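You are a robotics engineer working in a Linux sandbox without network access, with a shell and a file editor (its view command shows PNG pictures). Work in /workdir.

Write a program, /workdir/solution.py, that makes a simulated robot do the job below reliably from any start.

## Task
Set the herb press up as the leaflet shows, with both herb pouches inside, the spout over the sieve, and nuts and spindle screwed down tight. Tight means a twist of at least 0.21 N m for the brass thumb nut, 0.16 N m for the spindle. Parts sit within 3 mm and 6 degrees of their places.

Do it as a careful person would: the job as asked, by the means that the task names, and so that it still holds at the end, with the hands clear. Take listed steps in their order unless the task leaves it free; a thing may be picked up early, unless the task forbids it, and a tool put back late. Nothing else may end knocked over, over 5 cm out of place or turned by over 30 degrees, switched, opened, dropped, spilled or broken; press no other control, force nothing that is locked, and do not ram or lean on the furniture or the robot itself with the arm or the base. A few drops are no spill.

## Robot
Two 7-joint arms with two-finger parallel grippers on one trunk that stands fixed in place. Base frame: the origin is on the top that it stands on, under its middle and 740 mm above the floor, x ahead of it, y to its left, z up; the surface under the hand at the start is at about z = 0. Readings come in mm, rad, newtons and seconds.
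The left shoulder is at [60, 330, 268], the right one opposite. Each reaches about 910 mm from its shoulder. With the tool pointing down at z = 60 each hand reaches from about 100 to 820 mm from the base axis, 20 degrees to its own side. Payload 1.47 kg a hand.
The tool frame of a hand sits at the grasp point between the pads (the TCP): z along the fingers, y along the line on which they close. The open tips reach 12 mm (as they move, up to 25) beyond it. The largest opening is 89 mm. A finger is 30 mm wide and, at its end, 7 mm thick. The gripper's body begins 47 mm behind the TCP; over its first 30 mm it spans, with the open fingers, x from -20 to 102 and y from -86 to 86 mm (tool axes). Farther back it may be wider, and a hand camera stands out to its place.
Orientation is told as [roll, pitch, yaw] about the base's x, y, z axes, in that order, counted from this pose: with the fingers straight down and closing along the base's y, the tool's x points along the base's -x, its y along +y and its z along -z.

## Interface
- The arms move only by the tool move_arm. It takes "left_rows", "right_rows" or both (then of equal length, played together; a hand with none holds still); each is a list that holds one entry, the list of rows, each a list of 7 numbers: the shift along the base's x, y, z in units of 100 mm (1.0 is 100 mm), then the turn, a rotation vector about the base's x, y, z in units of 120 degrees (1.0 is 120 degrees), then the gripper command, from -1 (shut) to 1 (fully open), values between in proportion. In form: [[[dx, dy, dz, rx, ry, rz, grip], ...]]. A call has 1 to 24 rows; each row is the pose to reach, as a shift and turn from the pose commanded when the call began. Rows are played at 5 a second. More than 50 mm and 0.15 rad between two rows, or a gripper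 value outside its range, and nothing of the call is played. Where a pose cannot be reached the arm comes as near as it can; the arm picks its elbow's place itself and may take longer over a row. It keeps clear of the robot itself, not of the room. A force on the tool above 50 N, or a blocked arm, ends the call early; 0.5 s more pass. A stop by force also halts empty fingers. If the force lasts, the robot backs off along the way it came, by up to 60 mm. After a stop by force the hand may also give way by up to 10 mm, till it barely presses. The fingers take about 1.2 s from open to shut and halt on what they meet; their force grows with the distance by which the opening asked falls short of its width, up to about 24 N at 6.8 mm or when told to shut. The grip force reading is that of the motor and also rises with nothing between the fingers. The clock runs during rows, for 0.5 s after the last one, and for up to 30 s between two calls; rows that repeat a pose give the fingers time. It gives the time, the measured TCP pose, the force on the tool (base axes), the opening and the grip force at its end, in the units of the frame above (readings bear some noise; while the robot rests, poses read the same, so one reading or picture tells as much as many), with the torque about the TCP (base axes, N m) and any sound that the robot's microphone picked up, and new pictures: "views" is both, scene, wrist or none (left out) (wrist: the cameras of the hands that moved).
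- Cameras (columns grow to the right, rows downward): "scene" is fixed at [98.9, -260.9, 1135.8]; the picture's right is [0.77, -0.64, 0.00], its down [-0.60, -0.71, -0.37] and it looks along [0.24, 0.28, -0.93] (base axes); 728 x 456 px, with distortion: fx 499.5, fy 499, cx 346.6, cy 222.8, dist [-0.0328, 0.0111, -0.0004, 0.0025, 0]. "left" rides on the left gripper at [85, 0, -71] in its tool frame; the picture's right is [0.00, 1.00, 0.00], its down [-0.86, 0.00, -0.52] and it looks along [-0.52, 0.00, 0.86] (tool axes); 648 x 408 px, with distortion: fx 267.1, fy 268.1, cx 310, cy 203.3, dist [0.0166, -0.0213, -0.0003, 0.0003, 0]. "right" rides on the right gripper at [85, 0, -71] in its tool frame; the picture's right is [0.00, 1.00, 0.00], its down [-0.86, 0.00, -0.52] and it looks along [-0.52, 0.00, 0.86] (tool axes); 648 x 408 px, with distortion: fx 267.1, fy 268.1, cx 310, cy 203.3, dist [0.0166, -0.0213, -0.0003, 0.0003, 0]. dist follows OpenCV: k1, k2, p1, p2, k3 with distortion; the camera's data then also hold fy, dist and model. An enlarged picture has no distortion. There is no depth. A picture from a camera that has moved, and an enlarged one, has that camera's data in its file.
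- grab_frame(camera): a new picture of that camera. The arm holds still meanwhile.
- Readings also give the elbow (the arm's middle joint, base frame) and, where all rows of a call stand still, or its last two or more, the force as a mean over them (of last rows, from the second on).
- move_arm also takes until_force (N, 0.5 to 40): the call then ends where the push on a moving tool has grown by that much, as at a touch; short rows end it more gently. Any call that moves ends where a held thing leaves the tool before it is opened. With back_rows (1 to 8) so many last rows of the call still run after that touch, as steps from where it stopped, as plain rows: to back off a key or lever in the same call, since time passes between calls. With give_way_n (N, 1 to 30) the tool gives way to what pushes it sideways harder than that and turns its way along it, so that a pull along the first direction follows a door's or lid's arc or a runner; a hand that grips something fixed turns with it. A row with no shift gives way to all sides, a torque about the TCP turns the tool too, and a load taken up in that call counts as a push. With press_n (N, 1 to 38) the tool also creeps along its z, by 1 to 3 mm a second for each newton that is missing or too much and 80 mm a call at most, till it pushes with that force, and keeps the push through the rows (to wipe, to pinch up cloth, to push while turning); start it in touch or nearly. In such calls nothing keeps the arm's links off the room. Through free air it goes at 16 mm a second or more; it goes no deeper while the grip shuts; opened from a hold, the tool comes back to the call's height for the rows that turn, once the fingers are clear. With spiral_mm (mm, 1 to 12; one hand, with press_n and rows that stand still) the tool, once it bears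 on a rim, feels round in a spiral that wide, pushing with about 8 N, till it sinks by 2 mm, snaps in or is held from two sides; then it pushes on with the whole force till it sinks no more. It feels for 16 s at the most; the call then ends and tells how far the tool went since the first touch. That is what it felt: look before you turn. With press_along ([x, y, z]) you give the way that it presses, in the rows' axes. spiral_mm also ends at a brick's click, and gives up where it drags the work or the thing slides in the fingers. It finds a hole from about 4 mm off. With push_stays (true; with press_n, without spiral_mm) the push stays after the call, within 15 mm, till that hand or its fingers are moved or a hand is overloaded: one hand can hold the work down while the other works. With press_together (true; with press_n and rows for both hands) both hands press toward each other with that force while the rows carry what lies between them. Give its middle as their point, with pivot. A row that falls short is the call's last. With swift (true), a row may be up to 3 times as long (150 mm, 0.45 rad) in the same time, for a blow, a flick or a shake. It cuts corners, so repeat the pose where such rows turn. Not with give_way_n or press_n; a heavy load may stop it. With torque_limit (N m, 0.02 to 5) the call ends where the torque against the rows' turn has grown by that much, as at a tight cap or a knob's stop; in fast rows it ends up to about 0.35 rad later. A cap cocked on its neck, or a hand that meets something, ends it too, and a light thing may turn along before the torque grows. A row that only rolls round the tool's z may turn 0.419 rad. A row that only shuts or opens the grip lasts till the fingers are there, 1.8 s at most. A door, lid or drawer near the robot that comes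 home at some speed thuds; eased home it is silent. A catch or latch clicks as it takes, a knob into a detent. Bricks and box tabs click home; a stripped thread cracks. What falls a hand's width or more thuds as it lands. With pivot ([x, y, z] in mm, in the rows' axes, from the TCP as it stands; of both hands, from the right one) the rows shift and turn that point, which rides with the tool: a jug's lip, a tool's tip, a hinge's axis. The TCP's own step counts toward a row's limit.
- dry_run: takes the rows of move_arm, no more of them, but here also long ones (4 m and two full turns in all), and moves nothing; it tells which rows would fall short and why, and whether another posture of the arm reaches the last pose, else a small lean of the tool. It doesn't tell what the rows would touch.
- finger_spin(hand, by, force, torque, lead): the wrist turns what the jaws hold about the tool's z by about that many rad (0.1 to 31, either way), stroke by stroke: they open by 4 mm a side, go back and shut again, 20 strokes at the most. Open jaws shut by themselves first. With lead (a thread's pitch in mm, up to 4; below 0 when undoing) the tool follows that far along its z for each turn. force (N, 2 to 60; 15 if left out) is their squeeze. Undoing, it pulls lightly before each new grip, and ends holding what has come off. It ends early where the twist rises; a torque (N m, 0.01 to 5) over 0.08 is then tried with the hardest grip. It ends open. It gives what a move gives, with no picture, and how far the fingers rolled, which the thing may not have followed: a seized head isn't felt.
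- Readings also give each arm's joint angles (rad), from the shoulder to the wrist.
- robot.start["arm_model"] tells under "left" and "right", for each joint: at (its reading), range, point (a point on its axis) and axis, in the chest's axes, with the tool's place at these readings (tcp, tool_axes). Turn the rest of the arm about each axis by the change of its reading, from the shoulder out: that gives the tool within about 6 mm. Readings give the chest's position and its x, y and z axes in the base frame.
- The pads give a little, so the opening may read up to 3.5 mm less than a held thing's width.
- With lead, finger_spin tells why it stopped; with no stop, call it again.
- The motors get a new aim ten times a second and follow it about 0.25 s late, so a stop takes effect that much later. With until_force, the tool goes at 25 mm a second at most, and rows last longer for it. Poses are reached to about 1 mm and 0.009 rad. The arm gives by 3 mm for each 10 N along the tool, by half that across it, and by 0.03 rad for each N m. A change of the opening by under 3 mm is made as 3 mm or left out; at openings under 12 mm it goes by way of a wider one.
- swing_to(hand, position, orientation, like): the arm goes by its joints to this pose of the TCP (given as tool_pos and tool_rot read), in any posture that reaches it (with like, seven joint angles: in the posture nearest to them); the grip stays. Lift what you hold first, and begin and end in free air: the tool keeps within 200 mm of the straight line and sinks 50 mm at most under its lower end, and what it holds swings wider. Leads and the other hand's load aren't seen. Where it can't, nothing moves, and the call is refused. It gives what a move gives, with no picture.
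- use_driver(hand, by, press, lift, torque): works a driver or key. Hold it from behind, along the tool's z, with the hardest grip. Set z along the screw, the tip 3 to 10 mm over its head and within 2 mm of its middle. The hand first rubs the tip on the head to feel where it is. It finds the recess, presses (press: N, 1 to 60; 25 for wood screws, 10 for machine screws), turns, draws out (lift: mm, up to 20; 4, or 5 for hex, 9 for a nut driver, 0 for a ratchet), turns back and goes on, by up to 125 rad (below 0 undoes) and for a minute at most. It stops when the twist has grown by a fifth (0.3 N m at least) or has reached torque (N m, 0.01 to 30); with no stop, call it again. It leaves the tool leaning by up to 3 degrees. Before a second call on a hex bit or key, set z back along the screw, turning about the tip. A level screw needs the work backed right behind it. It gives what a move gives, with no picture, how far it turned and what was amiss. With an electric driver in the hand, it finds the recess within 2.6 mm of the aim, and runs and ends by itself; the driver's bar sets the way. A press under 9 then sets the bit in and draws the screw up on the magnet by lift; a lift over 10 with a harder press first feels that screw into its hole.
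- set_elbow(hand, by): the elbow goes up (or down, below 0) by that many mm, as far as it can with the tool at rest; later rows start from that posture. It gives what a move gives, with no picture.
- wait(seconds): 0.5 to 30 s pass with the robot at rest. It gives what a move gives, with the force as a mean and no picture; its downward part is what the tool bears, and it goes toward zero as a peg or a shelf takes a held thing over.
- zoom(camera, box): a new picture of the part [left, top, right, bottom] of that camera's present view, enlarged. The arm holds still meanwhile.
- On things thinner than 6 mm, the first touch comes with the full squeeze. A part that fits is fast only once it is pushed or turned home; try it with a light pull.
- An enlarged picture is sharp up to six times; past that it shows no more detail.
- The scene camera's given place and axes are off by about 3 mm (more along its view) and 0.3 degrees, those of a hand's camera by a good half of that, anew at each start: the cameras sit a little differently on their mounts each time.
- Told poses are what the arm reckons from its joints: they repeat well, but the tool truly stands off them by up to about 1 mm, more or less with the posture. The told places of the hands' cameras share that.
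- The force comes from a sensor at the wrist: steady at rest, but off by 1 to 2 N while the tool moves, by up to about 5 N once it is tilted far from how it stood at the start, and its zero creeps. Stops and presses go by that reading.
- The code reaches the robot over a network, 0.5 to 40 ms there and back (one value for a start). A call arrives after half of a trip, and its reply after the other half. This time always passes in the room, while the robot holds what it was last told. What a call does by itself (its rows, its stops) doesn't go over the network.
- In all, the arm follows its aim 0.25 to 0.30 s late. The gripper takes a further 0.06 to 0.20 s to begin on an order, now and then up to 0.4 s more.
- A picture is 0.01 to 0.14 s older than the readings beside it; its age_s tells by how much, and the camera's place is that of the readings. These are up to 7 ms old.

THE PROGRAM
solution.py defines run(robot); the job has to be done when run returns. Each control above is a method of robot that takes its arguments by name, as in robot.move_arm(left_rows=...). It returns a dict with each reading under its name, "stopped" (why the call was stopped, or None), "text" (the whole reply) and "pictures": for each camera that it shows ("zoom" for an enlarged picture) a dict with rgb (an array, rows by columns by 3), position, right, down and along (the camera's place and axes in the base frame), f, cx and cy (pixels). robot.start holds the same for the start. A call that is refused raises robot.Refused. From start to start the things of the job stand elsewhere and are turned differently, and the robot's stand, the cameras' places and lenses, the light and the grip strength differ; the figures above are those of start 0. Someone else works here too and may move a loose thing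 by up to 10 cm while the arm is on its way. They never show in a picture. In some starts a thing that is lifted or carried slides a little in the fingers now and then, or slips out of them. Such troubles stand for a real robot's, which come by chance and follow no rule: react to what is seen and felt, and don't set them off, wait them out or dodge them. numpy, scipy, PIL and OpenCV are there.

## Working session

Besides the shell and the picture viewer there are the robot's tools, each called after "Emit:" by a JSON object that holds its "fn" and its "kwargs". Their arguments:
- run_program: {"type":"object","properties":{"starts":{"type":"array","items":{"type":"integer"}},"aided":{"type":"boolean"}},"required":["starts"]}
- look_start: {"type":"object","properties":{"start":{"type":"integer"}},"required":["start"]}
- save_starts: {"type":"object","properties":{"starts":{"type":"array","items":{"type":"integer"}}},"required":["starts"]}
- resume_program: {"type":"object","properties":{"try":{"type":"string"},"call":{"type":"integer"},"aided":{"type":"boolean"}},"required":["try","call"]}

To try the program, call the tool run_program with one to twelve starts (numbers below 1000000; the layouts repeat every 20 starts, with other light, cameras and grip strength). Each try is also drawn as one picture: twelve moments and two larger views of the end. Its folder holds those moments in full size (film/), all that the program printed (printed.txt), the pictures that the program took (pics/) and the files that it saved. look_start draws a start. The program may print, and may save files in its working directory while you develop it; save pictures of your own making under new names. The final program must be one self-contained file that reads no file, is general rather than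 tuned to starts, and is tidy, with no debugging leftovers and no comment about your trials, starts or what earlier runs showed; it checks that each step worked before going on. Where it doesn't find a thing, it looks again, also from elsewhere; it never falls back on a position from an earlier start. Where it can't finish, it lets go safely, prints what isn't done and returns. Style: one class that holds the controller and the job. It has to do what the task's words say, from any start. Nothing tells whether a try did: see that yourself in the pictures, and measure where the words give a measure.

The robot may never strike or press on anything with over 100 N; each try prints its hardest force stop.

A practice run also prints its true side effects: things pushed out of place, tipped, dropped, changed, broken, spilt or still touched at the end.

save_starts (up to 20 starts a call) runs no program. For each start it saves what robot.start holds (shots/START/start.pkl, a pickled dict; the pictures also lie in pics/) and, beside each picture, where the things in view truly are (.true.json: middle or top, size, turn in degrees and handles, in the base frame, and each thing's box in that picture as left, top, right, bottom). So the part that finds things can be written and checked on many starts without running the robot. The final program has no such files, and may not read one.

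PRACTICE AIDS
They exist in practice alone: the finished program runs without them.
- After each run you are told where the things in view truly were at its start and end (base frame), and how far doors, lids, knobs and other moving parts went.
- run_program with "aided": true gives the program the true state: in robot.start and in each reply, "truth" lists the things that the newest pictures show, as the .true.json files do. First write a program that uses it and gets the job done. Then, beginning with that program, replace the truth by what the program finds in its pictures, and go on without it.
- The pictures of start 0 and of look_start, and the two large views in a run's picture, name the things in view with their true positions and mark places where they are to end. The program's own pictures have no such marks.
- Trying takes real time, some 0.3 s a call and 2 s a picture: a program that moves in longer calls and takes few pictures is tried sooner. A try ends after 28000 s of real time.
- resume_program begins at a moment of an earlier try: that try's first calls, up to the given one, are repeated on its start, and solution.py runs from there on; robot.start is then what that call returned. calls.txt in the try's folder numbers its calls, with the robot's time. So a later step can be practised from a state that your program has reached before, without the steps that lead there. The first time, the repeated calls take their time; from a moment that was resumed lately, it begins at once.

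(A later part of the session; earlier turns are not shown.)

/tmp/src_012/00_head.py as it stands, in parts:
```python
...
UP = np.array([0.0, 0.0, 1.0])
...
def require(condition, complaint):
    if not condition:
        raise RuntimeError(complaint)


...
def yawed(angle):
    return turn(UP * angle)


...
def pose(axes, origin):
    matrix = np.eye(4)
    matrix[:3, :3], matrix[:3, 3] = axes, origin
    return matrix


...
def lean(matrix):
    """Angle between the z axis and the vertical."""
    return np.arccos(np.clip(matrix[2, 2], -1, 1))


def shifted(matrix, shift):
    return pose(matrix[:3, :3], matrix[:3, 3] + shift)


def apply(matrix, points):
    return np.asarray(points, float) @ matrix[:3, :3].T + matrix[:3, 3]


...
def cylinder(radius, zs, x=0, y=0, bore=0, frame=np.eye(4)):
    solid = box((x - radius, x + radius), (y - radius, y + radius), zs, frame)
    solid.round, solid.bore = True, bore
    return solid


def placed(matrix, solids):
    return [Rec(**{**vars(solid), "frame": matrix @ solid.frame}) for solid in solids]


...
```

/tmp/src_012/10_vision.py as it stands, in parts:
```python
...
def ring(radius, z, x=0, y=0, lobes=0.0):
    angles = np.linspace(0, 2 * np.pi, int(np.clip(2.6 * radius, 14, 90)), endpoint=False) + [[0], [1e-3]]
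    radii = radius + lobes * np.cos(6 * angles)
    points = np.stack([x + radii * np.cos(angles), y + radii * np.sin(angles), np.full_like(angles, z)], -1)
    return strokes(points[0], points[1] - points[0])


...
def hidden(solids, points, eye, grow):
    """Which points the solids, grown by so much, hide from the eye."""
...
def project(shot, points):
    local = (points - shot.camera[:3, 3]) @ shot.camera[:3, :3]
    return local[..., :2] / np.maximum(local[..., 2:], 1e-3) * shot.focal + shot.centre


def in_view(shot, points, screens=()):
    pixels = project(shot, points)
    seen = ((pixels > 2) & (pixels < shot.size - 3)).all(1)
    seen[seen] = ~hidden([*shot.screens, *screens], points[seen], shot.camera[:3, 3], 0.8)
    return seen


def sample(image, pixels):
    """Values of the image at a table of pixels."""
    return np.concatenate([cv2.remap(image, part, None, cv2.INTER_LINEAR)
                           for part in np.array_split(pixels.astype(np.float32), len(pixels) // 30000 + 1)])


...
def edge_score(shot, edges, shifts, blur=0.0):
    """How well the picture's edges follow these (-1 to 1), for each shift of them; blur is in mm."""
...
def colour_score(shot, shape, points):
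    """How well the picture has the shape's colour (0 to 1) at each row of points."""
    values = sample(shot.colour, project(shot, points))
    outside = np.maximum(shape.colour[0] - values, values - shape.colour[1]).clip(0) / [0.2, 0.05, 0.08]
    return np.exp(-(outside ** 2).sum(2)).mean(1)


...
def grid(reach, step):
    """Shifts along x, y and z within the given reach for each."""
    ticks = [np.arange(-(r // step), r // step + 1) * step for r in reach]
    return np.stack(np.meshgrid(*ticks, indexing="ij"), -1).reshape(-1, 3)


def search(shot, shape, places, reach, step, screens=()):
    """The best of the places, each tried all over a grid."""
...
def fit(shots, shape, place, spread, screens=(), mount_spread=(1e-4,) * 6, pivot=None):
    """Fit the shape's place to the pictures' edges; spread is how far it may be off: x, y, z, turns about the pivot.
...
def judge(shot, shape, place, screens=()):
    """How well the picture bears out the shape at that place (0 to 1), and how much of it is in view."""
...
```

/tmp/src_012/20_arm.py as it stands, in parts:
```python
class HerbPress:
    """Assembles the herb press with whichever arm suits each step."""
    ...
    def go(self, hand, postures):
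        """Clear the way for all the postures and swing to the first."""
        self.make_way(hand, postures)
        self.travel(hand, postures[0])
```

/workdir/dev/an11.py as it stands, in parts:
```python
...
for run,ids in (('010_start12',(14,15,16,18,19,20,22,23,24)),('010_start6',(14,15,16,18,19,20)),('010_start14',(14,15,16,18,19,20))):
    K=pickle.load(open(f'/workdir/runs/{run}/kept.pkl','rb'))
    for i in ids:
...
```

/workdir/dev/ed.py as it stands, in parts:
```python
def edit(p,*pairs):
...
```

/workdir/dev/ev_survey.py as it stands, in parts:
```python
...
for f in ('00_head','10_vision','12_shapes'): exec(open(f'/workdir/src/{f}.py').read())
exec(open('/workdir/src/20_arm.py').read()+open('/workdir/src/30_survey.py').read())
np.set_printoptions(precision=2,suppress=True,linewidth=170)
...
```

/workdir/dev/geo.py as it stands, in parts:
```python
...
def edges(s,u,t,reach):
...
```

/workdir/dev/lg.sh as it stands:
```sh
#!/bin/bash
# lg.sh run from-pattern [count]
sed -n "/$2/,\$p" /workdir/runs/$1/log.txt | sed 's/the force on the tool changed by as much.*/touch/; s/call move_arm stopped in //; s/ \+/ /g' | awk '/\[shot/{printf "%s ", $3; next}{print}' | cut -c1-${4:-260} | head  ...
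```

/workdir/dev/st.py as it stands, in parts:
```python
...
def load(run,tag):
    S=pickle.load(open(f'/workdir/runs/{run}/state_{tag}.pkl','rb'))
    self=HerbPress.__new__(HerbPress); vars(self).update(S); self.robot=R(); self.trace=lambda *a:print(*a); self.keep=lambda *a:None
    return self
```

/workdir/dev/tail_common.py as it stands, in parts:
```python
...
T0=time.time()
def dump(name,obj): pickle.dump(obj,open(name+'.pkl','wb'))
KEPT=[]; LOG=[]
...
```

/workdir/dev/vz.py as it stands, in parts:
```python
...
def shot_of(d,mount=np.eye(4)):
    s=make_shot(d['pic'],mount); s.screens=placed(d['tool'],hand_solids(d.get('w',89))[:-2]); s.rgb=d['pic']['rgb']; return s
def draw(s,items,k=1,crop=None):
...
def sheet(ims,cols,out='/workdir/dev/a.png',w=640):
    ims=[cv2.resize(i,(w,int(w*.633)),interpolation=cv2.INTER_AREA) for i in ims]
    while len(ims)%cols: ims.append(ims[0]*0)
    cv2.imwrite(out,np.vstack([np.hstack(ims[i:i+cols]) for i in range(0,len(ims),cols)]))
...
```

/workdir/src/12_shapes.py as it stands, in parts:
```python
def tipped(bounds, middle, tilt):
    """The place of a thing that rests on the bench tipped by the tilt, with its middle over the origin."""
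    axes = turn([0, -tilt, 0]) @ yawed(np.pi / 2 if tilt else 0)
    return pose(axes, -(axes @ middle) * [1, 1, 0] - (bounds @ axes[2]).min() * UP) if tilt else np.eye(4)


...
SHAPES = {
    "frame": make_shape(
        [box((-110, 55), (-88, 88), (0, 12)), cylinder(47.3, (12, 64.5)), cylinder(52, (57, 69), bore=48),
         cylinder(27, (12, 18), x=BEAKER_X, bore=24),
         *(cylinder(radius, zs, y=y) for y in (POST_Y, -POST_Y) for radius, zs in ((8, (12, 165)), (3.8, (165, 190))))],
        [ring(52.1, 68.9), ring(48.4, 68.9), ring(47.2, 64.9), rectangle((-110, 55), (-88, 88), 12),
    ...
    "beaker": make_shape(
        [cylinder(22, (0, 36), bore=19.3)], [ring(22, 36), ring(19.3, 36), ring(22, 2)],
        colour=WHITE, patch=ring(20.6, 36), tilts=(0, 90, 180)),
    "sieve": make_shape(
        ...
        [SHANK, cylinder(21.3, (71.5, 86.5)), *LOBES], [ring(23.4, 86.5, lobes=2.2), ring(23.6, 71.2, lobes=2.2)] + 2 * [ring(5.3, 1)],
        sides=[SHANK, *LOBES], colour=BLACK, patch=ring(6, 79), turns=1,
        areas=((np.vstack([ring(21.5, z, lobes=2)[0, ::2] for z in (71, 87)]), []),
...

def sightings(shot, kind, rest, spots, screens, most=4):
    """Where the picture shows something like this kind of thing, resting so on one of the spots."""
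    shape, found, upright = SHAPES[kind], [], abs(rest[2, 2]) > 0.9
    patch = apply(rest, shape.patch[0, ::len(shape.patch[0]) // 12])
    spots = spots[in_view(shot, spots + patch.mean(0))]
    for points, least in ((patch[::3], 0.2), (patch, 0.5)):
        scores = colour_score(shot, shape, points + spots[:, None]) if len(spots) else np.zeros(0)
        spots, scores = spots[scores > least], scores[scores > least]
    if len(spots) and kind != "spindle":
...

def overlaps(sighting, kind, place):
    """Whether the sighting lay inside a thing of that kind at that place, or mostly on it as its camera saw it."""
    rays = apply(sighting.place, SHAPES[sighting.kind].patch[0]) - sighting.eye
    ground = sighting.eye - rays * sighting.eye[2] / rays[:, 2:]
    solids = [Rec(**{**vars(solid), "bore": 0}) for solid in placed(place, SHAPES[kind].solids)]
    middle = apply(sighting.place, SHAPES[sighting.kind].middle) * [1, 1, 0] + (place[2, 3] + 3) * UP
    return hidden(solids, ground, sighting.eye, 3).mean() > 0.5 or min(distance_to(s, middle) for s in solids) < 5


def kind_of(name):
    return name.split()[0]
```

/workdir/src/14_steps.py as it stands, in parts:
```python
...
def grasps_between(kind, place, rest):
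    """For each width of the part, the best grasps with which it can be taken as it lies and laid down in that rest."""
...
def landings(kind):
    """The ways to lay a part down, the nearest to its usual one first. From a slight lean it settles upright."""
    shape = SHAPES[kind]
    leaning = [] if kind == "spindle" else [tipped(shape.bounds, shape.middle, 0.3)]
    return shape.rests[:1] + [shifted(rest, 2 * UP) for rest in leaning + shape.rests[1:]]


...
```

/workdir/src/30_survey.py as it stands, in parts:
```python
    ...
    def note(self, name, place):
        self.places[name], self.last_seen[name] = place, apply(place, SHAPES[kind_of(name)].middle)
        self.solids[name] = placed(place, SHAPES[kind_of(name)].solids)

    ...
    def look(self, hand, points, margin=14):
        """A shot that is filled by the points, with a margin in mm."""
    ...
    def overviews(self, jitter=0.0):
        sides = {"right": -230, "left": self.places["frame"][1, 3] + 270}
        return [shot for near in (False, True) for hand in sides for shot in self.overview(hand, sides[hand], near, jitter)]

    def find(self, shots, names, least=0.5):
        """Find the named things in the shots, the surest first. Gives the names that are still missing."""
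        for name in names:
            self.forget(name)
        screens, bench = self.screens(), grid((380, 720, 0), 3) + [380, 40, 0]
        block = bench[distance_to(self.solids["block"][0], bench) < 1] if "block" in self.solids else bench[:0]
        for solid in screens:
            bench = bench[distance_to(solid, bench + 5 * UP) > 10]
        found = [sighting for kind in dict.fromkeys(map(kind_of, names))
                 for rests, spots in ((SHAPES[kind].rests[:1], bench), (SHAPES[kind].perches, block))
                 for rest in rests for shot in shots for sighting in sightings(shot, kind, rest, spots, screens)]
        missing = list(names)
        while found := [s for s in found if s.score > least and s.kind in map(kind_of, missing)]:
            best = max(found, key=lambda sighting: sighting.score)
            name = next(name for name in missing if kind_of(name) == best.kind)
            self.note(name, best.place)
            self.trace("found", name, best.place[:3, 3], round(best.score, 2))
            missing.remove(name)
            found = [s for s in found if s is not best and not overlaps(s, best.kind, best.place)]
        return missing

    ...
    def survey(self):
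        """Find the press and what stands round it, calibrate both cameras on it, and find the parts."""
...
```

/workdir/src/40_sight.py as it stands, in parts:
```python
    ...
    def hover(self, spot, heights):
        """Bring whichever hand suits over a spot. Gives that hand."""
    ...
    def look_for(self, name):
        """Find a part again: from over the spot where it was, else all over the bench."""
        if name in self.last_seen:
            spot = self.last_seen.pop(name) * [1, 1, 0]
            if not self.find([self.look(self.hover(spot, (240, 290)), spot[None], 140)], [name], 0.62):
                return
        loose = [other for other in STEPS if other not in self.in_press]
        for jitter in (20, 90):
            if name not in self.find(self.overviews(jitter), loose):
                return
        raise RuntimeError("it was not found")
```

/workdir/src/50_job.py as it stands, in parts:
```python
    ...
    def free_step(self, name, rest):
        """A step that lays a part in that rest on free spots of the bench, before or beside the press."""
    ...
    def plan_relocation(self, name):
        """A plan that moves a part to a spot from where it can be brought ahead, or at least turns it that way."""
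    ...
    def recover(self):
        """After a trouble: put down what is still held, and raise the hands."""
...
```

```bash
cd /workdir && python - <<'EOF'
exec(open('dev/ed.py').read())
edit('src/14_steps.py',("shifted(rest, 2 * UP) for rest in leaning","shifted(rest, 4 * UP) for rest in leaning"))
edit('src/12_shapes.py',
('''[cylinder(22, (0, 36), bore=19.3)], [ring(22, 36), ring(19.3, 36), ring(22, 2)],
        colour''','''[cylinder(22, (0, 36), bore=19.3), cylinder(20, (0, 2.5))], [ring(22, 36), ring(19.3, 36), ring(22, 2)],
        sides=[cylinder(22, (0, 36))], colour'''),
("patch=ring(6, 79)","patch=ring(11, 79)"),
(('def sightings','def overlaps'),'''def patch_of(kind, place):
    """Points at which a thing at that place shows its colour, whichever way it heads."""
    shape = SHAPES[kind]
    return apply(place, shape.patch[0] if abs(place[2, 2]) > 0.9 or shape.turns else ring(4, 0)[0] + shape.middle)


def sightings(shot, kind, rest, spots, screens, most=4):
    """Where the picture shows something like this kind of thing, resting so on one of the spots."""
    shape, found, standing = SHAPES[kind], [], abs(rest[2, 2]) > 0.9
    patch = patch_of(kind, rest)
    patch, spots = patch[::len(patch) // 12], spots[in_view(shot, spots + patch.mean(0))]
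    for points, least in ((patch[::3], 0.2), (patch, 0.5)):
        scores = colour_score(shot, shape, points + spots[:, None]) if len(spots) else np.zeros(0)
        spots, scores = spots[scores > least], scores[scores > least]
    if len(spots) and kind != "spindle":
        if standing:
            rim = shape.edges[0] if rest[2, 2] > 0 else min(shape.edges, key=lambda edge: edge[0, 0, 2])
            lines = edge_score(shot, apply(rest, rim[:, ::2]), spots, 1.2)
        else:
            around = apply(rest, shape.middle) + grid((27, 27, 0), 6)
            lines = 4 * sample(cv2.GaussianBlur(shot.areas[1], (0, 0), 3), project(shot, around + spots[:, None])).mean(1)
        spots, scores = spots[lines > 0.15], (scores + lines)[lines > 0.15]
    for _ in range(most):
        if not len(spots):
            break
        gaps = np.linalg.norm(spots - spots[scores.argmax()], axis=1)
        spot = spots[(gaps < 22) & (scores > scores.max() - 0.12)].mean(0)
        spots, scores = spots[gaps > 30], scores[gaps > 30]
        if not in_view(shot, patch + spot, screens).any():
            continue
        near = [solid for solid in screens if hidden([solid], spot[None], shot.camera[:3, 3], 130)[0]]
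        place, heads = shifted(rest, spot), shape.turns or not standing
        if heads:
            angles = np.arange(0, 2 * np.pi / (6 if standing and kind == "spindle" else heads), 0.09)
            reach = 12 if kind == "spindle" else 3 if standing else 21
            place = search(shot, shape, [pose(yawed(a), spot) @ rest for a in angles], (reach, reach, 0), 3,
                           near if shape.areas else ())
        place = search(shot, shape, [place], (6, 6, 0), 1.5, near)
        tilt = 0.1 if kind == "spindle" else 0.002
        place = fit([shot], shape, place, (5, 5, 0.7, tilt, tilt, 0.1 if heads else 1e-4), near)
        score, share = judge(shot, shape, place, near)
        tint = colour_score(shot, shape, patch_of(kind, place)[None])[0]
        if share > 0.5:
            found.append(Rec(kind=kind, place=place, eye=shot.camera[:3, 3],
                             score=score * min(1, 0.5 + 0.7 * tint) * (0.6 + 0.4 * share)))
    return found


'''))
edit('src/30_survey.py',
('''    def find(self, shots, names, least=0.5):
        """Find the named things in the shots, the surest first. Gives the names that are still missing."""''',
'''    def find(self, shots, names, least=0.5, lost=None):
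        """Find the named things in the shots, the surest first. Gives the names that are still missing.

        Things of the lost kind may have tumbled.
        """'''),
("((SHAPES[kind].rests[:1], bench)","((SHAPES[kind].rests[:None if kind == lost else 1], bench)"),
('self.trace("found", name, best.place[:3, 3], round(best.score, 2))','self.trace("found", name, self.last_seen[name], round(np.degrees(lean(best.place))), round(best.score, 2))'))
edit('src/40_sight.py',
("[name], 0.62):","[name], 0.62, kind_of(name)):"),
("self.find(self.overviews(jitter), loose):","self.find(self.overviews(jitter), loose, lost=kind_of(name)):"))
EOF
cat > dev/t_tip.py <<'EOF'
def truth_near(self,name):
    words={'pouch':'pouch','nut':'nut','pan':'pan'}.get(kind_of(name),kind_of(name))
    return [t for t in self.reading.get('truth',[]) if words in t['name']]
def do(self,name,plan):
    take,put=plan
    self.trace('take',name,take.hand,round(take.gap),round(put.gap),'tilt',round(np.degrees(lean(self.places[name]))),'->',round(np.degrees(lean(put.seat))),put.seat[:3,3])
    self.go(take.hand,np.vstack([take.joints,put.joints])); self.take(name,take); self.put(put)
DATA=[]
def observe(self,name):
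    spot=self.last_seen[name]*[1,1,0]; P=self.places.get(name)
    shot=self.look(self.hover(spot+self.rng.uniform(-40,40,3),(240,290)),spot[None],140)
    T=truth_near(self,name); DATA.append((name,shot.index,T,P)); dump('data',DATA)
    self.trace('TRUTH',name,[(t['centre'],t['tilt'],t['yaw']) for t in T])
    self.find([shot],[name],0.5,kind_of(name))
    if name not in self.places and P is not None and T and min(abs(t['tilt']-np.degrees(lean(P))) for t in T)<10: self.note(name,P)
    if name in self.places: self.look(shot.hand,apply(self.places[name],SHAPES[kind_of(name)].bounds),10)
def tip(self,name,tilt,ups=(4,8,14,24,40)):
    kind=kind_of(name); s=SHAPES[kind]
    for up in ups:
        rest=shifted(tipped(s.bounds,s.middle,np.radians(tilt)),up*UP); step=self.free_step(name,rest)
        for grasps in grasps_between(kind,self.places[name],rest):
            plans=self.plans(name,grasps,step,16)
            if plans and plans[0][0].gap>4:
                do(self,name,plans[0]); observe(self,name); return
    raise RuntimeError('no plan')
def run(robot):
    self=HerbPress(robot)
    try:
        self.survey()
        b=[t for t in robot.start['truth'] if 'beaker' in t['name']][0]['centre'][0]
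        todo={513:[('beaker',(90,180)),('sieve',(120,)),('disc',(120,))],
              346:[('sleeve',(90,180)),('nut 1',(120,)),('pouch 1',(120,))],
              674:[('plunger',(100,180)),('nut 1',(90,)),('sieve',(90,)),('pouch 1',(90,))],
              255:[('spindle',(180,)),('sieve',(62,)),('disc',(90,)),('plunger',(100,))]}[round(b)]
        for name,tilts in todo:
            try:
                self.recover()
                for tilt in tilts: tip(self,name,tilt)
                for _ in range(3):
                    if lean(self.places[name])<(2 if name=='spindle' else 0.2): break
                    plan=self.plan_relocation(name); require(plan,'no righting')
                    if abs(lean(plan[1].seat)-lean(self.places[name]))<0.1 and name=='disc': break
                    do(self,name,plan); observe(self,name)
            except (RuntimeError,KeyError) as e: self.trace('ERROR',name,repr(e))
    except Exception as e: print(traceback.format_exc()[-700:])
    dump('kept',KEPT); print('real',round(time.time()-T0))
EOF
./build.sh t_tip; python dev/t_right.py 12 "nut 1" disc; sed -n 1,32p dev/ev_survey.py
```

```text
nut 1 [ 400 -230] 4 s 90->17 l gaps 24/16 slants 10/63 w29 cost 1.0 |
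nut 1 [ 400 -230] 4 s 180->90 r gaps 4/27 slants 60/30 w29 cost 2.5 | 90->17 l gaps 25/22 slants 20/53 w29 cost 2.0 |
disc [123. 148.] 6 s 90->90 l gaps 26/47 slants 20/20 w49 cost 0.0 | 90->17 l gaps 24/22 slants 40/33 w49 cost 1.0 |
disc [123. 148.] 7 s 180->180 r gaps 4/41 slants 10/10 w49 cost 2.5 | 180->180 r gaps 42/41 slants 10/10 w49 cost 2.5 | 180->180 r gaps 42/37 slants 10/10 w49 cost 2.5 | 180->180 r gaps 37/42 slants 10/10 w49 cost 2.5 | 180->180 r gaps 45/42 slants 10/10 w49 cost 2.5 |
import sys,time,pickle,glob
sys.path.insert(0,'/workdir/dev')
for f in ('00_head','10_vision','12_shapes'): exec(open(f'/workdir/src/{f}.py').read())
exec(open('/workdir/src/20_arm.py').read()+open('/workdir/src/30_survey.py').read())
np.set_printoptions(precision=2,suppress=True,linewidth=170)
from data import *
PARTS=("beaker","sieve","pan","disc","sleeve","pouch 1","pouch 2","plunger","crossbar","nut 1","nut 2","spindle")
class R: pass
for n,D in surveys():
    if len(sys.argv)>1 and str(n) not in sys.argv[1].split(','): continue
    r=R(); r.start=pickle.load(open(f'/workdir/runs/007_start{n}/start.pkl','rb'))
    self=HerbPress(r); log={}
    self.trace=lambda *a: log.__setitem__(a[1] if a[0]=='found' else a[0],a[-1] if a[0]=='found' else round(a[1],2))
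    S=[]
    for d in D:
        s=make_shot(d['pic'],np.eye(4)); s.screens=placed(d['tool'],hand_solids(89)[:-2]); s.hand=d['hand']; S.append(s)
    t0=time.time()
    m=self.find(S[2:4],['frame']); F=self.places['frame']
    self.solids["room"]=placed(F,ROOM); self.solids["col"]=[cylinder(62,(0,300),60,y) for y in (330,-330)]
    self.find_fixture(S,'leaflet'); self.find_fixture(S,'block'); t1=time.time()
    m+=self.find(S,PARTS)
    T=truth(n); f=[t for t in T if t['kind']=='frame'][0]['c']; T.append(dict(kind='block',c=f+[89.5,-290,0]))
    out=[]
    for name,P in self.places.items():
        k=kind_of(name); c=apply(P,[96 if k=='leaflet' else 0,0,44 if k=='spindle' else 0])
        e=min(np.linalg.norm(c[:2]-t['c'][:2]) for t in T if t['kind']==k)
        out.append(f"{name[:4]} {log[name]:.2f}/{e:.0f}"+('!!' if e>7 else ''))
    print(n,'missing',m,round(t1-t0),round(time.time()-t0),' '.join(out),flush=True)
    if len(sys.argv)>2:
        exec(open('/workdir/dev/vz.py').read())
        for s,d in zip(S,D): s.rgb=d['pic']['rgb']
        sheet([draw(s,[(SHAPES[kind_of(k)],P) for k,P in self.places.items()]) for s in S[:4]],2,w=900)
```

Emit:
{"fn": "run_program", "kwargs": {"starts": [4,6,12,14], "aided": true}}

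```text
start 4: the program ran to its end; ended at 195 s after 113 calls; force stops 0; side effects: none; picture: runs/015_start4/film.png
truly, at the start (base frame, mm): white beaker middle [513.0, 263.0, 18.0], turned -100.0 degrees; red sieve middle [425.0, 308.0, 11.0], turned -168.0 degrees; drip pan middle [378.0, 213.0, 12.0], turned -88.0 degrees; drain disc middle [506.0, 160.0, 5.0], turned -51.0 degrees; perforated sleeve middle [648.0, 80.0, 31.0], turned -28.0 degrees; herb pouch middle [176.0, -2.0, 10.0], turned -17.0 degrees; herb pouch middle [179.0, 209.0, 10.0], turned 81.0 degrees; white plunger middle [410.0, -277.0, 18.0], turned 74.0 degrees; green crossbar middle [332.0, -394.0, 8.0], turned -158.0 degrees; brass thumb nut middle [486.0, -245.0, 38.0], turned 90.0 degrees; brass thumb nut middle [486.0, -295.0, 38.0], turned 90.0 degrees; spindle middle [143.0, -238.0, 23.0], turned 94.0 degrees; press frame middle [369.0, -60.0, 95.0], turned -90.0 degrees; press leaflet middle [633.0, -316.0, 133.0], turned -88.0 degrees
truly, at the end (base frame, mm): white beaker middle [561.0, -7.0, 18.0], turned 103.0 degrees; red sieve middle [425.0, 308.0, 11.0], turned -168.0 degrees; drip pan middle [378.0, 213.0, 12.0], turned -88.0 degrees; drain disc middle [506.0, 160.0, 5.0], turned -51.0 degrees; perforated sleeve middle [648.0, 80.0, 31.0], turned -28.0 degrees; herb pouch middle [176.0, -2.0, 10.0], turned -17.0 degrees; herb pouch middle [179.0, 209.0, 10.0], turned 81.0 degrees; white plunger middle [410.0, -277.0, 18.0], turned 74.0 degrees; green crossbar middle [332.0, -394.0, 8.0], turned -158.0 degrees; brass thumb nut middle [486.0, -245.0, 38.0], turned 90.0 degrees; brass thumb nut middle [486.0, -295.0, 38.0], turned 90.0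 degrees; spindle middle [143.0, -238.0, 23.0], turned 94.0 degrees; press frame middle [369.0, -60.0, 95.0], turned -90.0 degrees; press leaflet middle [633.0, -316.0, 133.0], turned -88.0 degrees
real 443

start 6: the program ran to its end; ended at 213 s after 112 calls; force stops 0; side effects: none; picture: runs/015_start6/film.png
truly, at the start (base frame, mm): white beaker middle [346.0, 281.0, 18.0], turned -79.0 degrees; red sieve middle [208.0, 30.0, 11.0], turned -28.0 degrees; drip pan middle [335.0, 126.0, 12.0], turned 101.0 degrees; drain disc middle [114.0, 172.0, 5.0], turned 49.0 degrees; perforated sleeve middle [346.0, -221.0, 31.0], turned 95.0 degrees; herb pouch middle [422.0, 289.0, 10.0], turned -87.0 degrees; herb pouch middle [510.0, 159.0, 10.0], turned 177.0 degrees; white plunger middle [192.0, -119.0, 18.0], turned 156.0 degrees; green crossbar middle [304.0, -319.0, 8.0], turned -172.0 degrees; brass thumb nut middle [486.0, -245.0, 38.0], turned 90.0 degrees; brass thumb nut middle [485.0, -295.0, 38.0], turned 97.0 degrees; spindle middle [503.0, -8.0, 23.0], turned 162.0 degrees; press frame middle [369.0, -60.0, 95.0], turned -90.0 degrees; press leaflet middle [637.0, -353.0, 133.0], turned -91.0 degrees
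truly, at the end (base frame, mm): white beaker middle [346.0, 281.0, 18.0], turned -79.0 degrees; red sieve middle [208.0, 30.0, 11.0], turned -28.0 degrees; drip pan middle [335.0, 126.0, 12.0], turned 101.0 degrees; drain disc middle [114.0, 172.0, 5.0], turned 49.0 degrees; perforated sleeve middle [250.0, -229.0, 31.0], turned 171.0 degrees; herb pouch middle [422.0, 289.0, 10.0], turned -87.0 degrees; herb pouch middle [510.0, 159.0, 10.0], turned 177.0 degrees; white plunger middle [192.0, -119.0, 18.0], turned 156.0 degrees; green crossbar middle [304.0, -319.0, 8.0], turned -172.0 degrees; brass thumb nut middle [486.0, -245.0, 38.0], turned 90.0 degrees; brass thumb nut middle [485.0, -295.0, 38.0], turned 97.0 degrees; spindle middle [503.0, -8.0, 23.0], turned 162.0 degrees; press leaflet middle [637.0, -353.0, 133.0], turned -91.0 degrees; press frame middle [369.0, -60.0, 95.0], turned -90.0 degrees; stepped side middle [421.0, -689.0, 76.0], turned 0.0 degrees; blue header sign middle [491.0, -685.0, 47.0], turned -90.0 degrees
real 492

start 12: the program ran to its end; ended at 397 s after 249 calls; force stops 0; side effects: none; picture: runs/015_start12/film.png
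truly, at the start (base frame, mm): white beaker middle [674.0, 48.0, 18.0], turned 86.0 degrees; red sieve middle [272.0, 204.0, 11.0], turned -32.0 degrees; drip pan middle [395.0, 99.0, 12.0], turned -83.0 degrees; drain disc middle [123.0, 148.0, 5.0], turned 127.0 degrees; perforated sleeve middle [524.0, 27.0, 31.0], turned 142.0 degrees; herb pouch middle [353.0, 275.0, 10.0], turned -149.0 degrees; herb pouch middle [612.0, 245.0, 10.0], turned 29.0 degrees; white plunger middle [284.0, -223.0, 18.0], turned -113.0 degrees; green crossbar middle [350.0, -317.0, 8.0], turned 17.0 degrees; brass thumb nut middle [486.0, -245.0, 38.0], turned 90.0 degrees; brass thumb nut middle [486.0, -295.0, 38.0], turned 90.0 degrees; spindle middle [486.0, -350.0, 48.0], turned 90.0 degrees; press frame middle [369.0, -60.0, 95.0], turned -90.0 degrees; press leaflet middle [648.0, -320.0, 133.0], turned -91.0 degrees
truly, at the end (base frame, mm): white beaker middle [674.0, 48.0, 18.0], turned 86.0 degrees; red sieve middle [227.0, -270.0, 11.0], turned -120.0 degrees; drip pan middle [395.0, 99.0, 12.0], turned -83.0 degrees; perforated sleeve middle [524.0, 27.0, 31.0], turned 142.0 degrees; herb pouch middle [454.0, 269.0, 10.0], turned 79.0 degrees; herb pouch middle [612.0, 245.0, 10.0], turned 29.0 degrees; white plunger middle [228.0, 85.0, 18.0], turned 139.0 degrees; green crossbar middle [350.0, -317.0, 8.0], turned 17.0 degrees; brass thumb nut middle [486.0, -245.0, 38.0], turned 90.0 degrees; brass thumb nut middle [486.0, -295.0, 38.0], turned 90.0 degrees; spindle middle [486.0, -350.0, 48.0], turned 90.0 degrees; press frame middle [369.0, -60.0, 95.0], turned -90.0 degrees; press leaflet middle [648.0, -320.0, 133.0], turned -91.0 degrees
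real 841

start 14: the program ran to its end; ended at 211 s after 126 calls; force stops 0; side effects: none; picture: runs/015_start14/film.png
truly, at the start (base frame, mm): white beaker middle [255.0, 230.0, 18.0], turned -109.0 degrees; red sieve middle [164.0, -18.0, 11.0], turned 168.0 degrees; drip pan middle [362.0, 171.0, 12.0], turned -10.0 degrees; drain disc middle [486.0, 253.0, 5.0], turned 63.0 degrees; perforated sleeve middle [583.0, -34.0, 31.0], turned -24.0 degrees; herb pouch middle [563.0, 127.0, 10.0], turned -142.0 degrees; herb pouch middle [515.0, 342.0, 10.0], turned -99.0 degrees; white plunger middle [285.0, -255.0, 18.0], turned -1.0 degrees; green crossbar middle [400.0, -320.0, 8.0], turned 100.0 degrees; brass thumb nut middle [486.0, -245.0, 38.0], turned 90.0 degrees; brass thumb nut middle [486.0, -295.0, 38.0], turned 90.0 degrees; spindle middle [483.0, -500.0, 23.0], turned -105.0 degrees; press frame middle [369.0, -60.0, 95.0], turned -90.0 degrees
truly, at the end (base frame, mm): white beaker middle [255.0, 230.0, 18.0], turned -109.0 degrees; red sieve middle [226.0, 134.0, 11.0], turned -110.0 degrees; drip pan middle [362.0, 171.0, 12.0], turned -10.0 degrees; drain disc middle [486.0, 253.0, 5.0], turned 63.0 degrees; perforated sleeve middle [583.0, -34.0, 31.0], turned -24.0 degrees; herb pouch middle [563.0, 127.0, 10.0], turned -142.0 degrees; herb pouch middle [515.0, 342.0, 10.0], turned -99.0 degrees; white plunger middle [290.0, -327.0, 18.0], turned 171.0 degrees; green crossbar middle [400.0, -320.0, 8.0], turned 100.0 degrees; brass thumb nut middle [486.0, -245.0, 38.0], turned 90.0 degrees; brass thumb nut middle [486.0, -295.0, 38.0], turned 90.0 degrees; spindle middle [483.0, -500.0, 23.0], turned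 -105.0 degrees; press frame middle [369.0, -60.0, 95.0], turned -90.0 degrees; press leaflet middle [643.0, -325.0, 133.0], turned -89.0 degrees; stepped side middle [351.0, -689.0, 76.0], turned 0.0 degrees; stepped side middle [421.0, -689.0, 76.0], turned 0.0 degrees
real 472
```

```bash
cd /workdir && for s in 4 6 12 14; do echo == $s; dev/lg.sh 015_start$s "take " 300 170 | grep -v "carried\|lifted\|let go\|touch"; done
```

```text
== 4
37 take beaker left 26 20 tilt 0 -> 90 [250. 127.93 25.67]
14 68 seen [513.25 262.05 -0.78] [-0.25 -0.47 -0.74] 0.001 0.88
15 73 seen [512.72 261.9 -0.98] [-0.53 -0.15 -0.19] 0.001 0.83
75 grip 43.1 27.3 [0. 0.1 0.1] [-0.29 -0.09 0.24]
16 90 load [-1.11 -0.6 -1.6 ] [-0.02 -1.28 0.01] 0.64
98 down [-0.21 0.15 -2.55] [-0.2 0.3 0.8] 42.5
17 108 TRUTH beaker [([250.0, 110.0, 22.0], 90, 0.0)]
108 found beaker [249.79 108.58 21.73] 90 0.76
18 108 take beaker right 11 8 tilt 90 -> 180 [370. 89.93 40. ]
19 118 seen [250.04 127.49 22.13] [0.32 0.92 0.41] 1.568 0.89
20 123 seen [249.66 126.94 21.56] [-0.38 -0.56 -0.57] 1.567 0.76
125 grip 43.6 27.8 [0. 0.3 0.6] [-0.06 -0.52 0.13]
21 136 alternative 0.83 0.88 [ 2.87 -0.08 -2.78]
136 load [-0.8 -0.4 -0.57] [0.5 1.27 1.37] 0.83
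144 down [ 0.1 -0.65 -3.16] [0.1 0. 0.6] 43.6
22 157 TRUTH beaker []
157 found beaker [372.66 88.48 17.93] 180 0.8
23 157 take beaker right 23 18 tilt 180 -> 90 [497.27 62.66 25.67]
24 173 seen [370.89 89.54 35.94] [-1.77 1.06 0.01] 3.139 0.84
25 178 seen [370.54 89.22 35.66] [-0.35 -0.32 -0.28] 3.14 0.81
180 grip 44.0 26.6 [0.3 0.1 0.9] [-0.09 -0.03 0.44]
190 call swing_to stopped (right hand): the held thing left the tool; the commanded pose is now the measured one
192 ERROR beaker RuntimeError('the right arm was stopped on its way')
195 ERROR sieve RuntimeError('no plan')
195 ERROR disc RuntimeError('no plan')
== 6
79 take sleeve right 29 27 tilt 0 -> 90 [ 268.19 -208.09 32.92]
22 114 seen [ 345.7 -221.9 1.02] [0.77 0. 0.91] 0.001 0.88
23 118 seen [ 345.67 -221.9 0.59] [-0.03 0. -0.42] 0.001 0.87
120 grip 57.7 22.3 [-0.4 -0.1 -0.7] [-0.38 -0.06 -0.24]
24 132 load [ 0.41 -0.25 0.03] [ 0. -0.15 0.01] 0.79
140 down [-0.24 0.16 -3.01] [-0.2 0.2 -0.6] 57.7
25 149 TRUTH sleeve [([290.0, -229.0, 29.0], 90, -135.0)]
149 found sleeve [ 289.05 -228.78 29.07] 90 0.75
26 149 take sleeve right 20 27 tilt 90 -> 180 [ 250.16 -230.12 66. ]
27 161 seen [ 311.69 -251.35 29.06] [ 0.83 -0.54 -0.01] 1.572 0.74
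28 167 seen [ 312.26 -252.06 28.98] [ 0.57 -0.71 -0.08] 1.572 0.62
169 grip 57.1 22.4 [-0.1 0.2 0.1] [0.61 0.44 0.44]
29 182 load [0.06 0.22 0.12] [0.16 0.19 0.28] 0.68
191 down [-0.15 -0.03 -1.99] [-0.5 -0.1 0.5] 57.1
30 196 TRUTH sleeve [([250.0, -229.0, 31.0], 0, 171.0)]
196 found sleeve [ 249.16 -229.03 31.21] 0 0.84
31 196 take nut 1 right 5 6 tilt 0 -> 120 [230. 236.81 34.73]
32 206 seen [ 485.5 -294.31 29.53] [ 1.08 0.43 -0.44] 0.0 0.7
210 ERROR nut 1 RuntimeError('the fingers met something on the way down')
213 ERROR pouch 1 RuntimeError('no plan')
== 12
35 take plunger right 17 23 tilt 0 -> 100 [ 230. -247.34 29.55]
14 67 seen [ 283.91 -223.03 0.12] [-0.08 -0.18 0.1 ] 0.001 0.81
15 72 seen [ 282.7 -222.95 -0.24] [-1.21 0.08 -0.36] 0.001 0.83
74 grip 21.8 22.0 [ 1.6 -0.1 1.6] [-0.24 0.05 -0.38]
16 89 load [-0.52 -0.02 -0.11] [-0.14 0.5 0.12] 0.69
98 down [-0.04 -0.02 -2.86] [-0.7 1.1 0. ] 21.8
17 103 TRUTH plunger [([221.0, -231.0, 18.0], 117, -159.0)]
103 found plunger [ 220.56 -229.39 17.85] 116 0.56
18 103 take plunger right 46 13 tilt 116 -> 180 [ 230. -229.61 40. ]
19 109 seen [ 220.19 -245.95 25.18] [-0.64 -0.46 -0.7 ] 2.033 0.87
20 114 seen [ 220.35 -245.83 25.29] [0.16 0.13 0.11] 2.034 0.74
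116 grip 49.1 21.8 [ 0.3 -0.4 -0.3] [-0.19 -0.14 0.06]
21 123 load [-0.05 -0.06 0.26] [-0.04 0.07 -0.12] 0.88
131 down [-0.23 0.1 -2.81] [-0.8 1.1 0.2] 49.1
22 138 TRUTH plunger []
138 found plunger [ 230.32 -229.63 17.85] 180 0.87
23 138 take plunger right 47 36 tilt 180 -> 116 [ 330. -245.72 29.91]
24 145 seen [ 230.22 -229.01 34.9 ] [-0.09 0.62 -0.95] 3.141 0.92
25 150 seen [ 229.85 -229.25 34.83] [-0.38 -0.24 -0.07] 3.141 0.8
152 grip 49.5 22.0 [-0.9 0.4 -0.1] [-0.17 -0.42 -0.07]
26 161 load [-0.31 -0.09 0.12] [-0.04 -0.08 -0.04] 0.85
169 down [-0.11 -0.11 -3.18] [ 0.8 0.2 -0.6] 49.5
27 177 TRUTH plunger [([329.0, -231.0, 18.0], 117, -166.0)]
177 found plunger [ 329.43 -231.66 17.85] 117 0.79
28 177 take plunger left 34 38 tilt 117 -> 116 [ 330. -245.72 29.91]
29 185 seen [ 328. -247.59 25.83] [-0.88 0.17 -0.05] 2.032 0.73
30 190 seen [ 327.57 -248.73 24.42] [-0.44 -1.14 -1.42] 2.033 0.83
192 grip 49.5 22.2 [0.4 0. 0.1] [-0.6 -1. -0.75]
31 195 load [-0.02 -0.16 0.27] [ 0. -0.06 -0. ] 0.78
203 down [-0.19 0.3 -2.96] [ 0.2 -0.1 -0.3] 49.5
32 207 TRUTH plunger [([330.0, -230.0, 18.0], 117, -163.0)]
207 found plunger [ 330.9 -230.36 17.82] 117 0.59
33 207 take plunger left 2 18 tilt 117 -> 17 [230. 85.07 11.28]
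34 214 seen [ 329.73 -248.75 24.98] [-1.32 -2.29 -0.87] 2.034 0.73
35 219 seen [ 329.77 -249.08 25.47] [ 0.05 -0.32 0.49] 2.035 0.77
221 grip 49.5 21.7 [0.2 0. 2. ] [-0.23 -0.75 0.71]
36 237 load [ 0.4 -0.15 -0.22] [ 0.01 -0.1 0.04] 0.67
245 down [-0.01 -0.47 -3.11] [ 1. -0.3 -0.2] 49.5
37 254 TRUTH plunger [([228.0, 85.0, 18.0], 0, 139.0)]
254 found plunger [228.4 85.72 18.06] 0 0.86
38 254 take nut 1 right 21 31 tilt 0 -> 90 [ 335.66 -235.27 18.7 ]
39 266 seen [ 486.39 -245.58 29.22] [ 1.53 -0.18 -0.78] 0.0 0.7
270 ERROR nut 1 RuntimeError('the fingers met something on the way down')
273 take sieve right 17 33 tilt 0 -> 90 [ 230. -240.11 27.04]
40 286 seen [272.43 203.91 -0.1 ] [-0.4 0.19 -0.04] 0.0 0.89
41 291 seen [272.6 203.57 -0.29] [ 0.17 -0.34 -0.19] 0.0 0.89
294 grip 46.8 22.0 [ 1.7 -0.4 2.3] [ 0. -0.01 0.2 ]
42 302 load [-0.18 -0.17 0.4 ] [ 0.1 -0.28 0.18] 0.82
311 down [ 0.26 0.1 -2.63] [-0.4 0.2 0. ] 46.8
43 315 TRUTH sieve [([227.0, -270.0, 11.0], 0, -120.0)]
315 found sieve [ 227.38 -269.16 10.45] 0 0.84
44 315 take pouch 1 left 19 34 tilt 0 -> 90 [360.25 270.39 26.75]
45 320 seen [353.11 275.43 0.96] [-1.12 0.62 0.98] 0.0 0.82
46 326 seen [353.53 275.16 0.56] [ 0.42 -0.27 -0.41] 0.0 0.84
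328 grip 45.6 7.9 [ 1.6 -0.2 0.9] [ 0.17 -0.14 -0.11]
47 339 alternative 0.73 0.79 [-2.89 0.49 -2.09]
339 load [0.14 0.18 0.54] [0.06 0.21 0.11] 0.73
347 down [-0.18 0.34 -3.73] [1. 0. 0.3] 45.6
48 352 TRUTH pouch 1 [([370.0, 274.0, 24.0], 90, 90.0), ([612.0, 245.0, 10.0], 0, 29.0)]
352 found pouch 1 [371.74 274.69 22.78] 90 0.54
49 352 take pouch 1 right 6 24 tilt 90 -> 17 [452.04 268.35 8.81]
50 362 seen [379.59 275.36 22.67] [-1.9 0.6 -0.11] 1.572 0.58
51 368 seen [380.45 273.85 22.78] [ 0.86 -1.51 0.11] 1.571 0.63
371 grip 46.4 8.9 [-0.7 0.7 -1.2] [0.65 1.32 0.2 ]
52 381 alternative 0.76 0.8 [ 0.08 0.15 -0.16]
381 load [-0.32 -0.04 0.11] [-0.23 0.59 -0.64] 0.76
389 down [-0.11 -0.42 -2.73] [ 2.2 -0.5 1.1] 46.4
53 396 TRUTH pouch 1 [([454.0, 269.0, 10.0], 180, 79.0), ([612.0, 245.0, 10.0], 0, 29.0)]
396 found pouch 1 [454.75 268.5 9.84] 0 0.86
54 
== 14
43 take sieve left 43 35 tilt 0 -> 62 [230. 119.37 20.12]
14 77 seen [165. -18.09 -0.58] [ 0.72 -0.14 -0.58] 0.0 0.85
15 82 seen [164.82 -17.9 -0.81] [-0.19 0.2 -0.23] 0.001 0.85
84 grip 45.6 27.2 [-0.3 0.1 0.8] [-0.36 0.59 0.5 ]
16 95 load [-1.51 -0.14 -0.42] [0. 0.03 0. ] 0.81
103 down [-0.19 -0.37 -2.96] [0. 0.3 0.3] 45.6
17 116 TRUTH sieve [([226.0, 134.0, 11.0], 0, -110.0)]
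116 found sieve [226.68 133.7 10.43] 0 0.81
18 116 ERROR disc RuntimeError('no plan')
116 take plunger right 17 21 tilt 0 -> 100 [ 250. -267.62 29.55]
19 128 seen [ 285.57 -254.9 -0.31] [-0.44 0.29 -0.32] 0.0 0.79
20 133 seen [ 284.93 -254.41 -0.6 ] [-0.64 0.49 -0.29] 0.001 0.78
135 grip 21.6 27.7 [ 0.2 -0.4 0.1] [ 0.04 0.34 -0.16]
21 151 alternative 0.68 0.73 [-0.18 -0.5 -0.66]
151 load [-0.83 0.21 -0.68] [-0.04 0.05 0.04] 0.68
159 down [-0.11 0.42 -2.91] [-1.4 0.3 -1.7] 21.6
22 165 TRUTH plunger [([254.0, -252.0, 18.0], 117, 9.0)]
165 found plunger [ 254.71 -252.02 17.78] 117 0.88
23 165 take plunger right 10 18 tilt 117 -> 17 [ 290. -324.58 11.28]
24 174 seen [ 253.64 -268.28 24.92] [-0.46 -0.17 -0.9 ] 2.035 0.78
25 179 seen [ 253.38 -268.45 25.4 ] [-0.26 -0.17 0.48] 2.036 0.83
180 grip 49.7 26.7 [-0.8 0.4 -0.5] [0.23 0.19 0.08]
26 193 load [-0.69 0.19 -0.5 ] [-0.03 -1.87 -0.19] 0.75
201 down [ 0.19 0.33 -2.75] [-1.6 0.3 -1.6] 49.7
27 210 TRUTH plunger [([290.0, -327.0, 18.0], 0, 171.0)]
210 found plunger [ 290.92 -326.83 18.04] 0 0.89
28 
```

```bash
cd /workdir && cat dev/vz.py | head -30; cat > dev/multi.py <<'EOF'
# usage: multi.py run:i,j run:k ... [raw] [cols=3] [w=600]
exec(open('/workdir/dev/vz.py').read())
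opt=dict(a.split('=') for a in sys.argv[1:] if '=' in a); ims=[]
for a in sys.argv[1:]:
    if ':' not in a: continue
    run,ids=a.split(':'); K=pickle.load(open(f'/workdir/runs/{run}/kept.pkl','rb'))
    for i in map(int,ids.split(',')):
        d=K[i]; s=shot_of(d,d['mount']); items=[] if 'raw' in sys.argv else d['items']
        sol=lambda but:[x for n,P in list(d['places'].items())+list(d['items']) if n!=but and n not in('leaflet',) for x in placed(P,SHAPES[kind_of(n)].solids)]
        im=draw(s,[(SHAPES[kind_of(n)],P,sol(n)) for n,P in items],2); cv2.putText(im,run[-2:]+':'+str(i),(5,40),0,1.4,(0,255,255),3); ims.append(im)
    del K
sheet(ims,int(opt.get('cols',3)),w=int(opt.get('w',600)))
EOF
python dev/multi.py 015_start4:19,24 015_start6:22,27,31 015_start12:24,28,50,54 raw
```

```text
import sys,time,pickle,glob
sys.path.insert(0,'/workdir/dev')
for f in sorted(glob.glob('/workdir/src/[01]*.py')): exec(open(f).read())
np.set_printoptions(precision=2,suppress=True,linewidth=170)
from data import *
def shot_of(d,mount=np.eye(4)):
    s=make_shot(d['pic'],mount); s.screens=placed(d['tool'],hand_solids(d.get('w',89))[:-2]); s.rgb=d['pic']['rgb']; return s
def draw(s,items,k=1,crop=None):
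    im=cv2.resize(s.rgb[:,:,::-1],None,fx=k,fy=k,interpolation=cv2.INTER_CUBIC); U=[]
    for j,(shape,place,*scr) in enumerate(items):
        e,_=visible_edges(s,shape,place,*scr); u=project(s,apply(place,e[0])); U.append(u)
        for p in u: cv2.circle(im,tuple(np.round(((p+.5)*k-.5)*16).astype(int)),10,[(255,0,255),(255,255,0),(0,255,255),(0,0,255)][j%4],-1,cv2.LINE_AA,4)
    if crop and len(np.vstack(U)):
        U=np.vstack(U)*k; c=(U.max(0)+U.min(0))/2; r=max(np.ptp(U,axis=0)/[1.58,1])*.6
        M=np.array([[1,0,-c[0]+r*1.58],[0,1,-c[1]+r]],float); im=cv2.warpAffine(im,M,(int(r*3.16),int(r*2)))
    return im
def sheet(ims,cols,out='/workdir/dev/a.png',w=640):
    ims=[cv2.resize(i,(w,int(w*.633)),interpolation=cv2.INTER_AREA) for i in ims]
    while len(ims)%cols: ims.append(ims[0]*0)
    cv2.imwrite(out,np.vstack([np.hstack(ims[i:i+cols]) for i in range(0,len(ims),cols)]))
def rest_of(t):
    k=t['kind']; c=t['c']
    if k=='spindle':
        if t['tilt']<20: return pose(np.eye(3),[c[0],c[1],4])
        return None
    if k=='crossbar': return pose(yawed(t['yaw']+np.pi/2),[c[0],c[1],0])
    if k=='leaflet': return pose(yawed(t['yaw']+np.pi/2),[c[0]-96,c[1],0])
    return pose(yawed(t['yaw']),[c[0],c[1],30 if k=='nut' else 0])
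```

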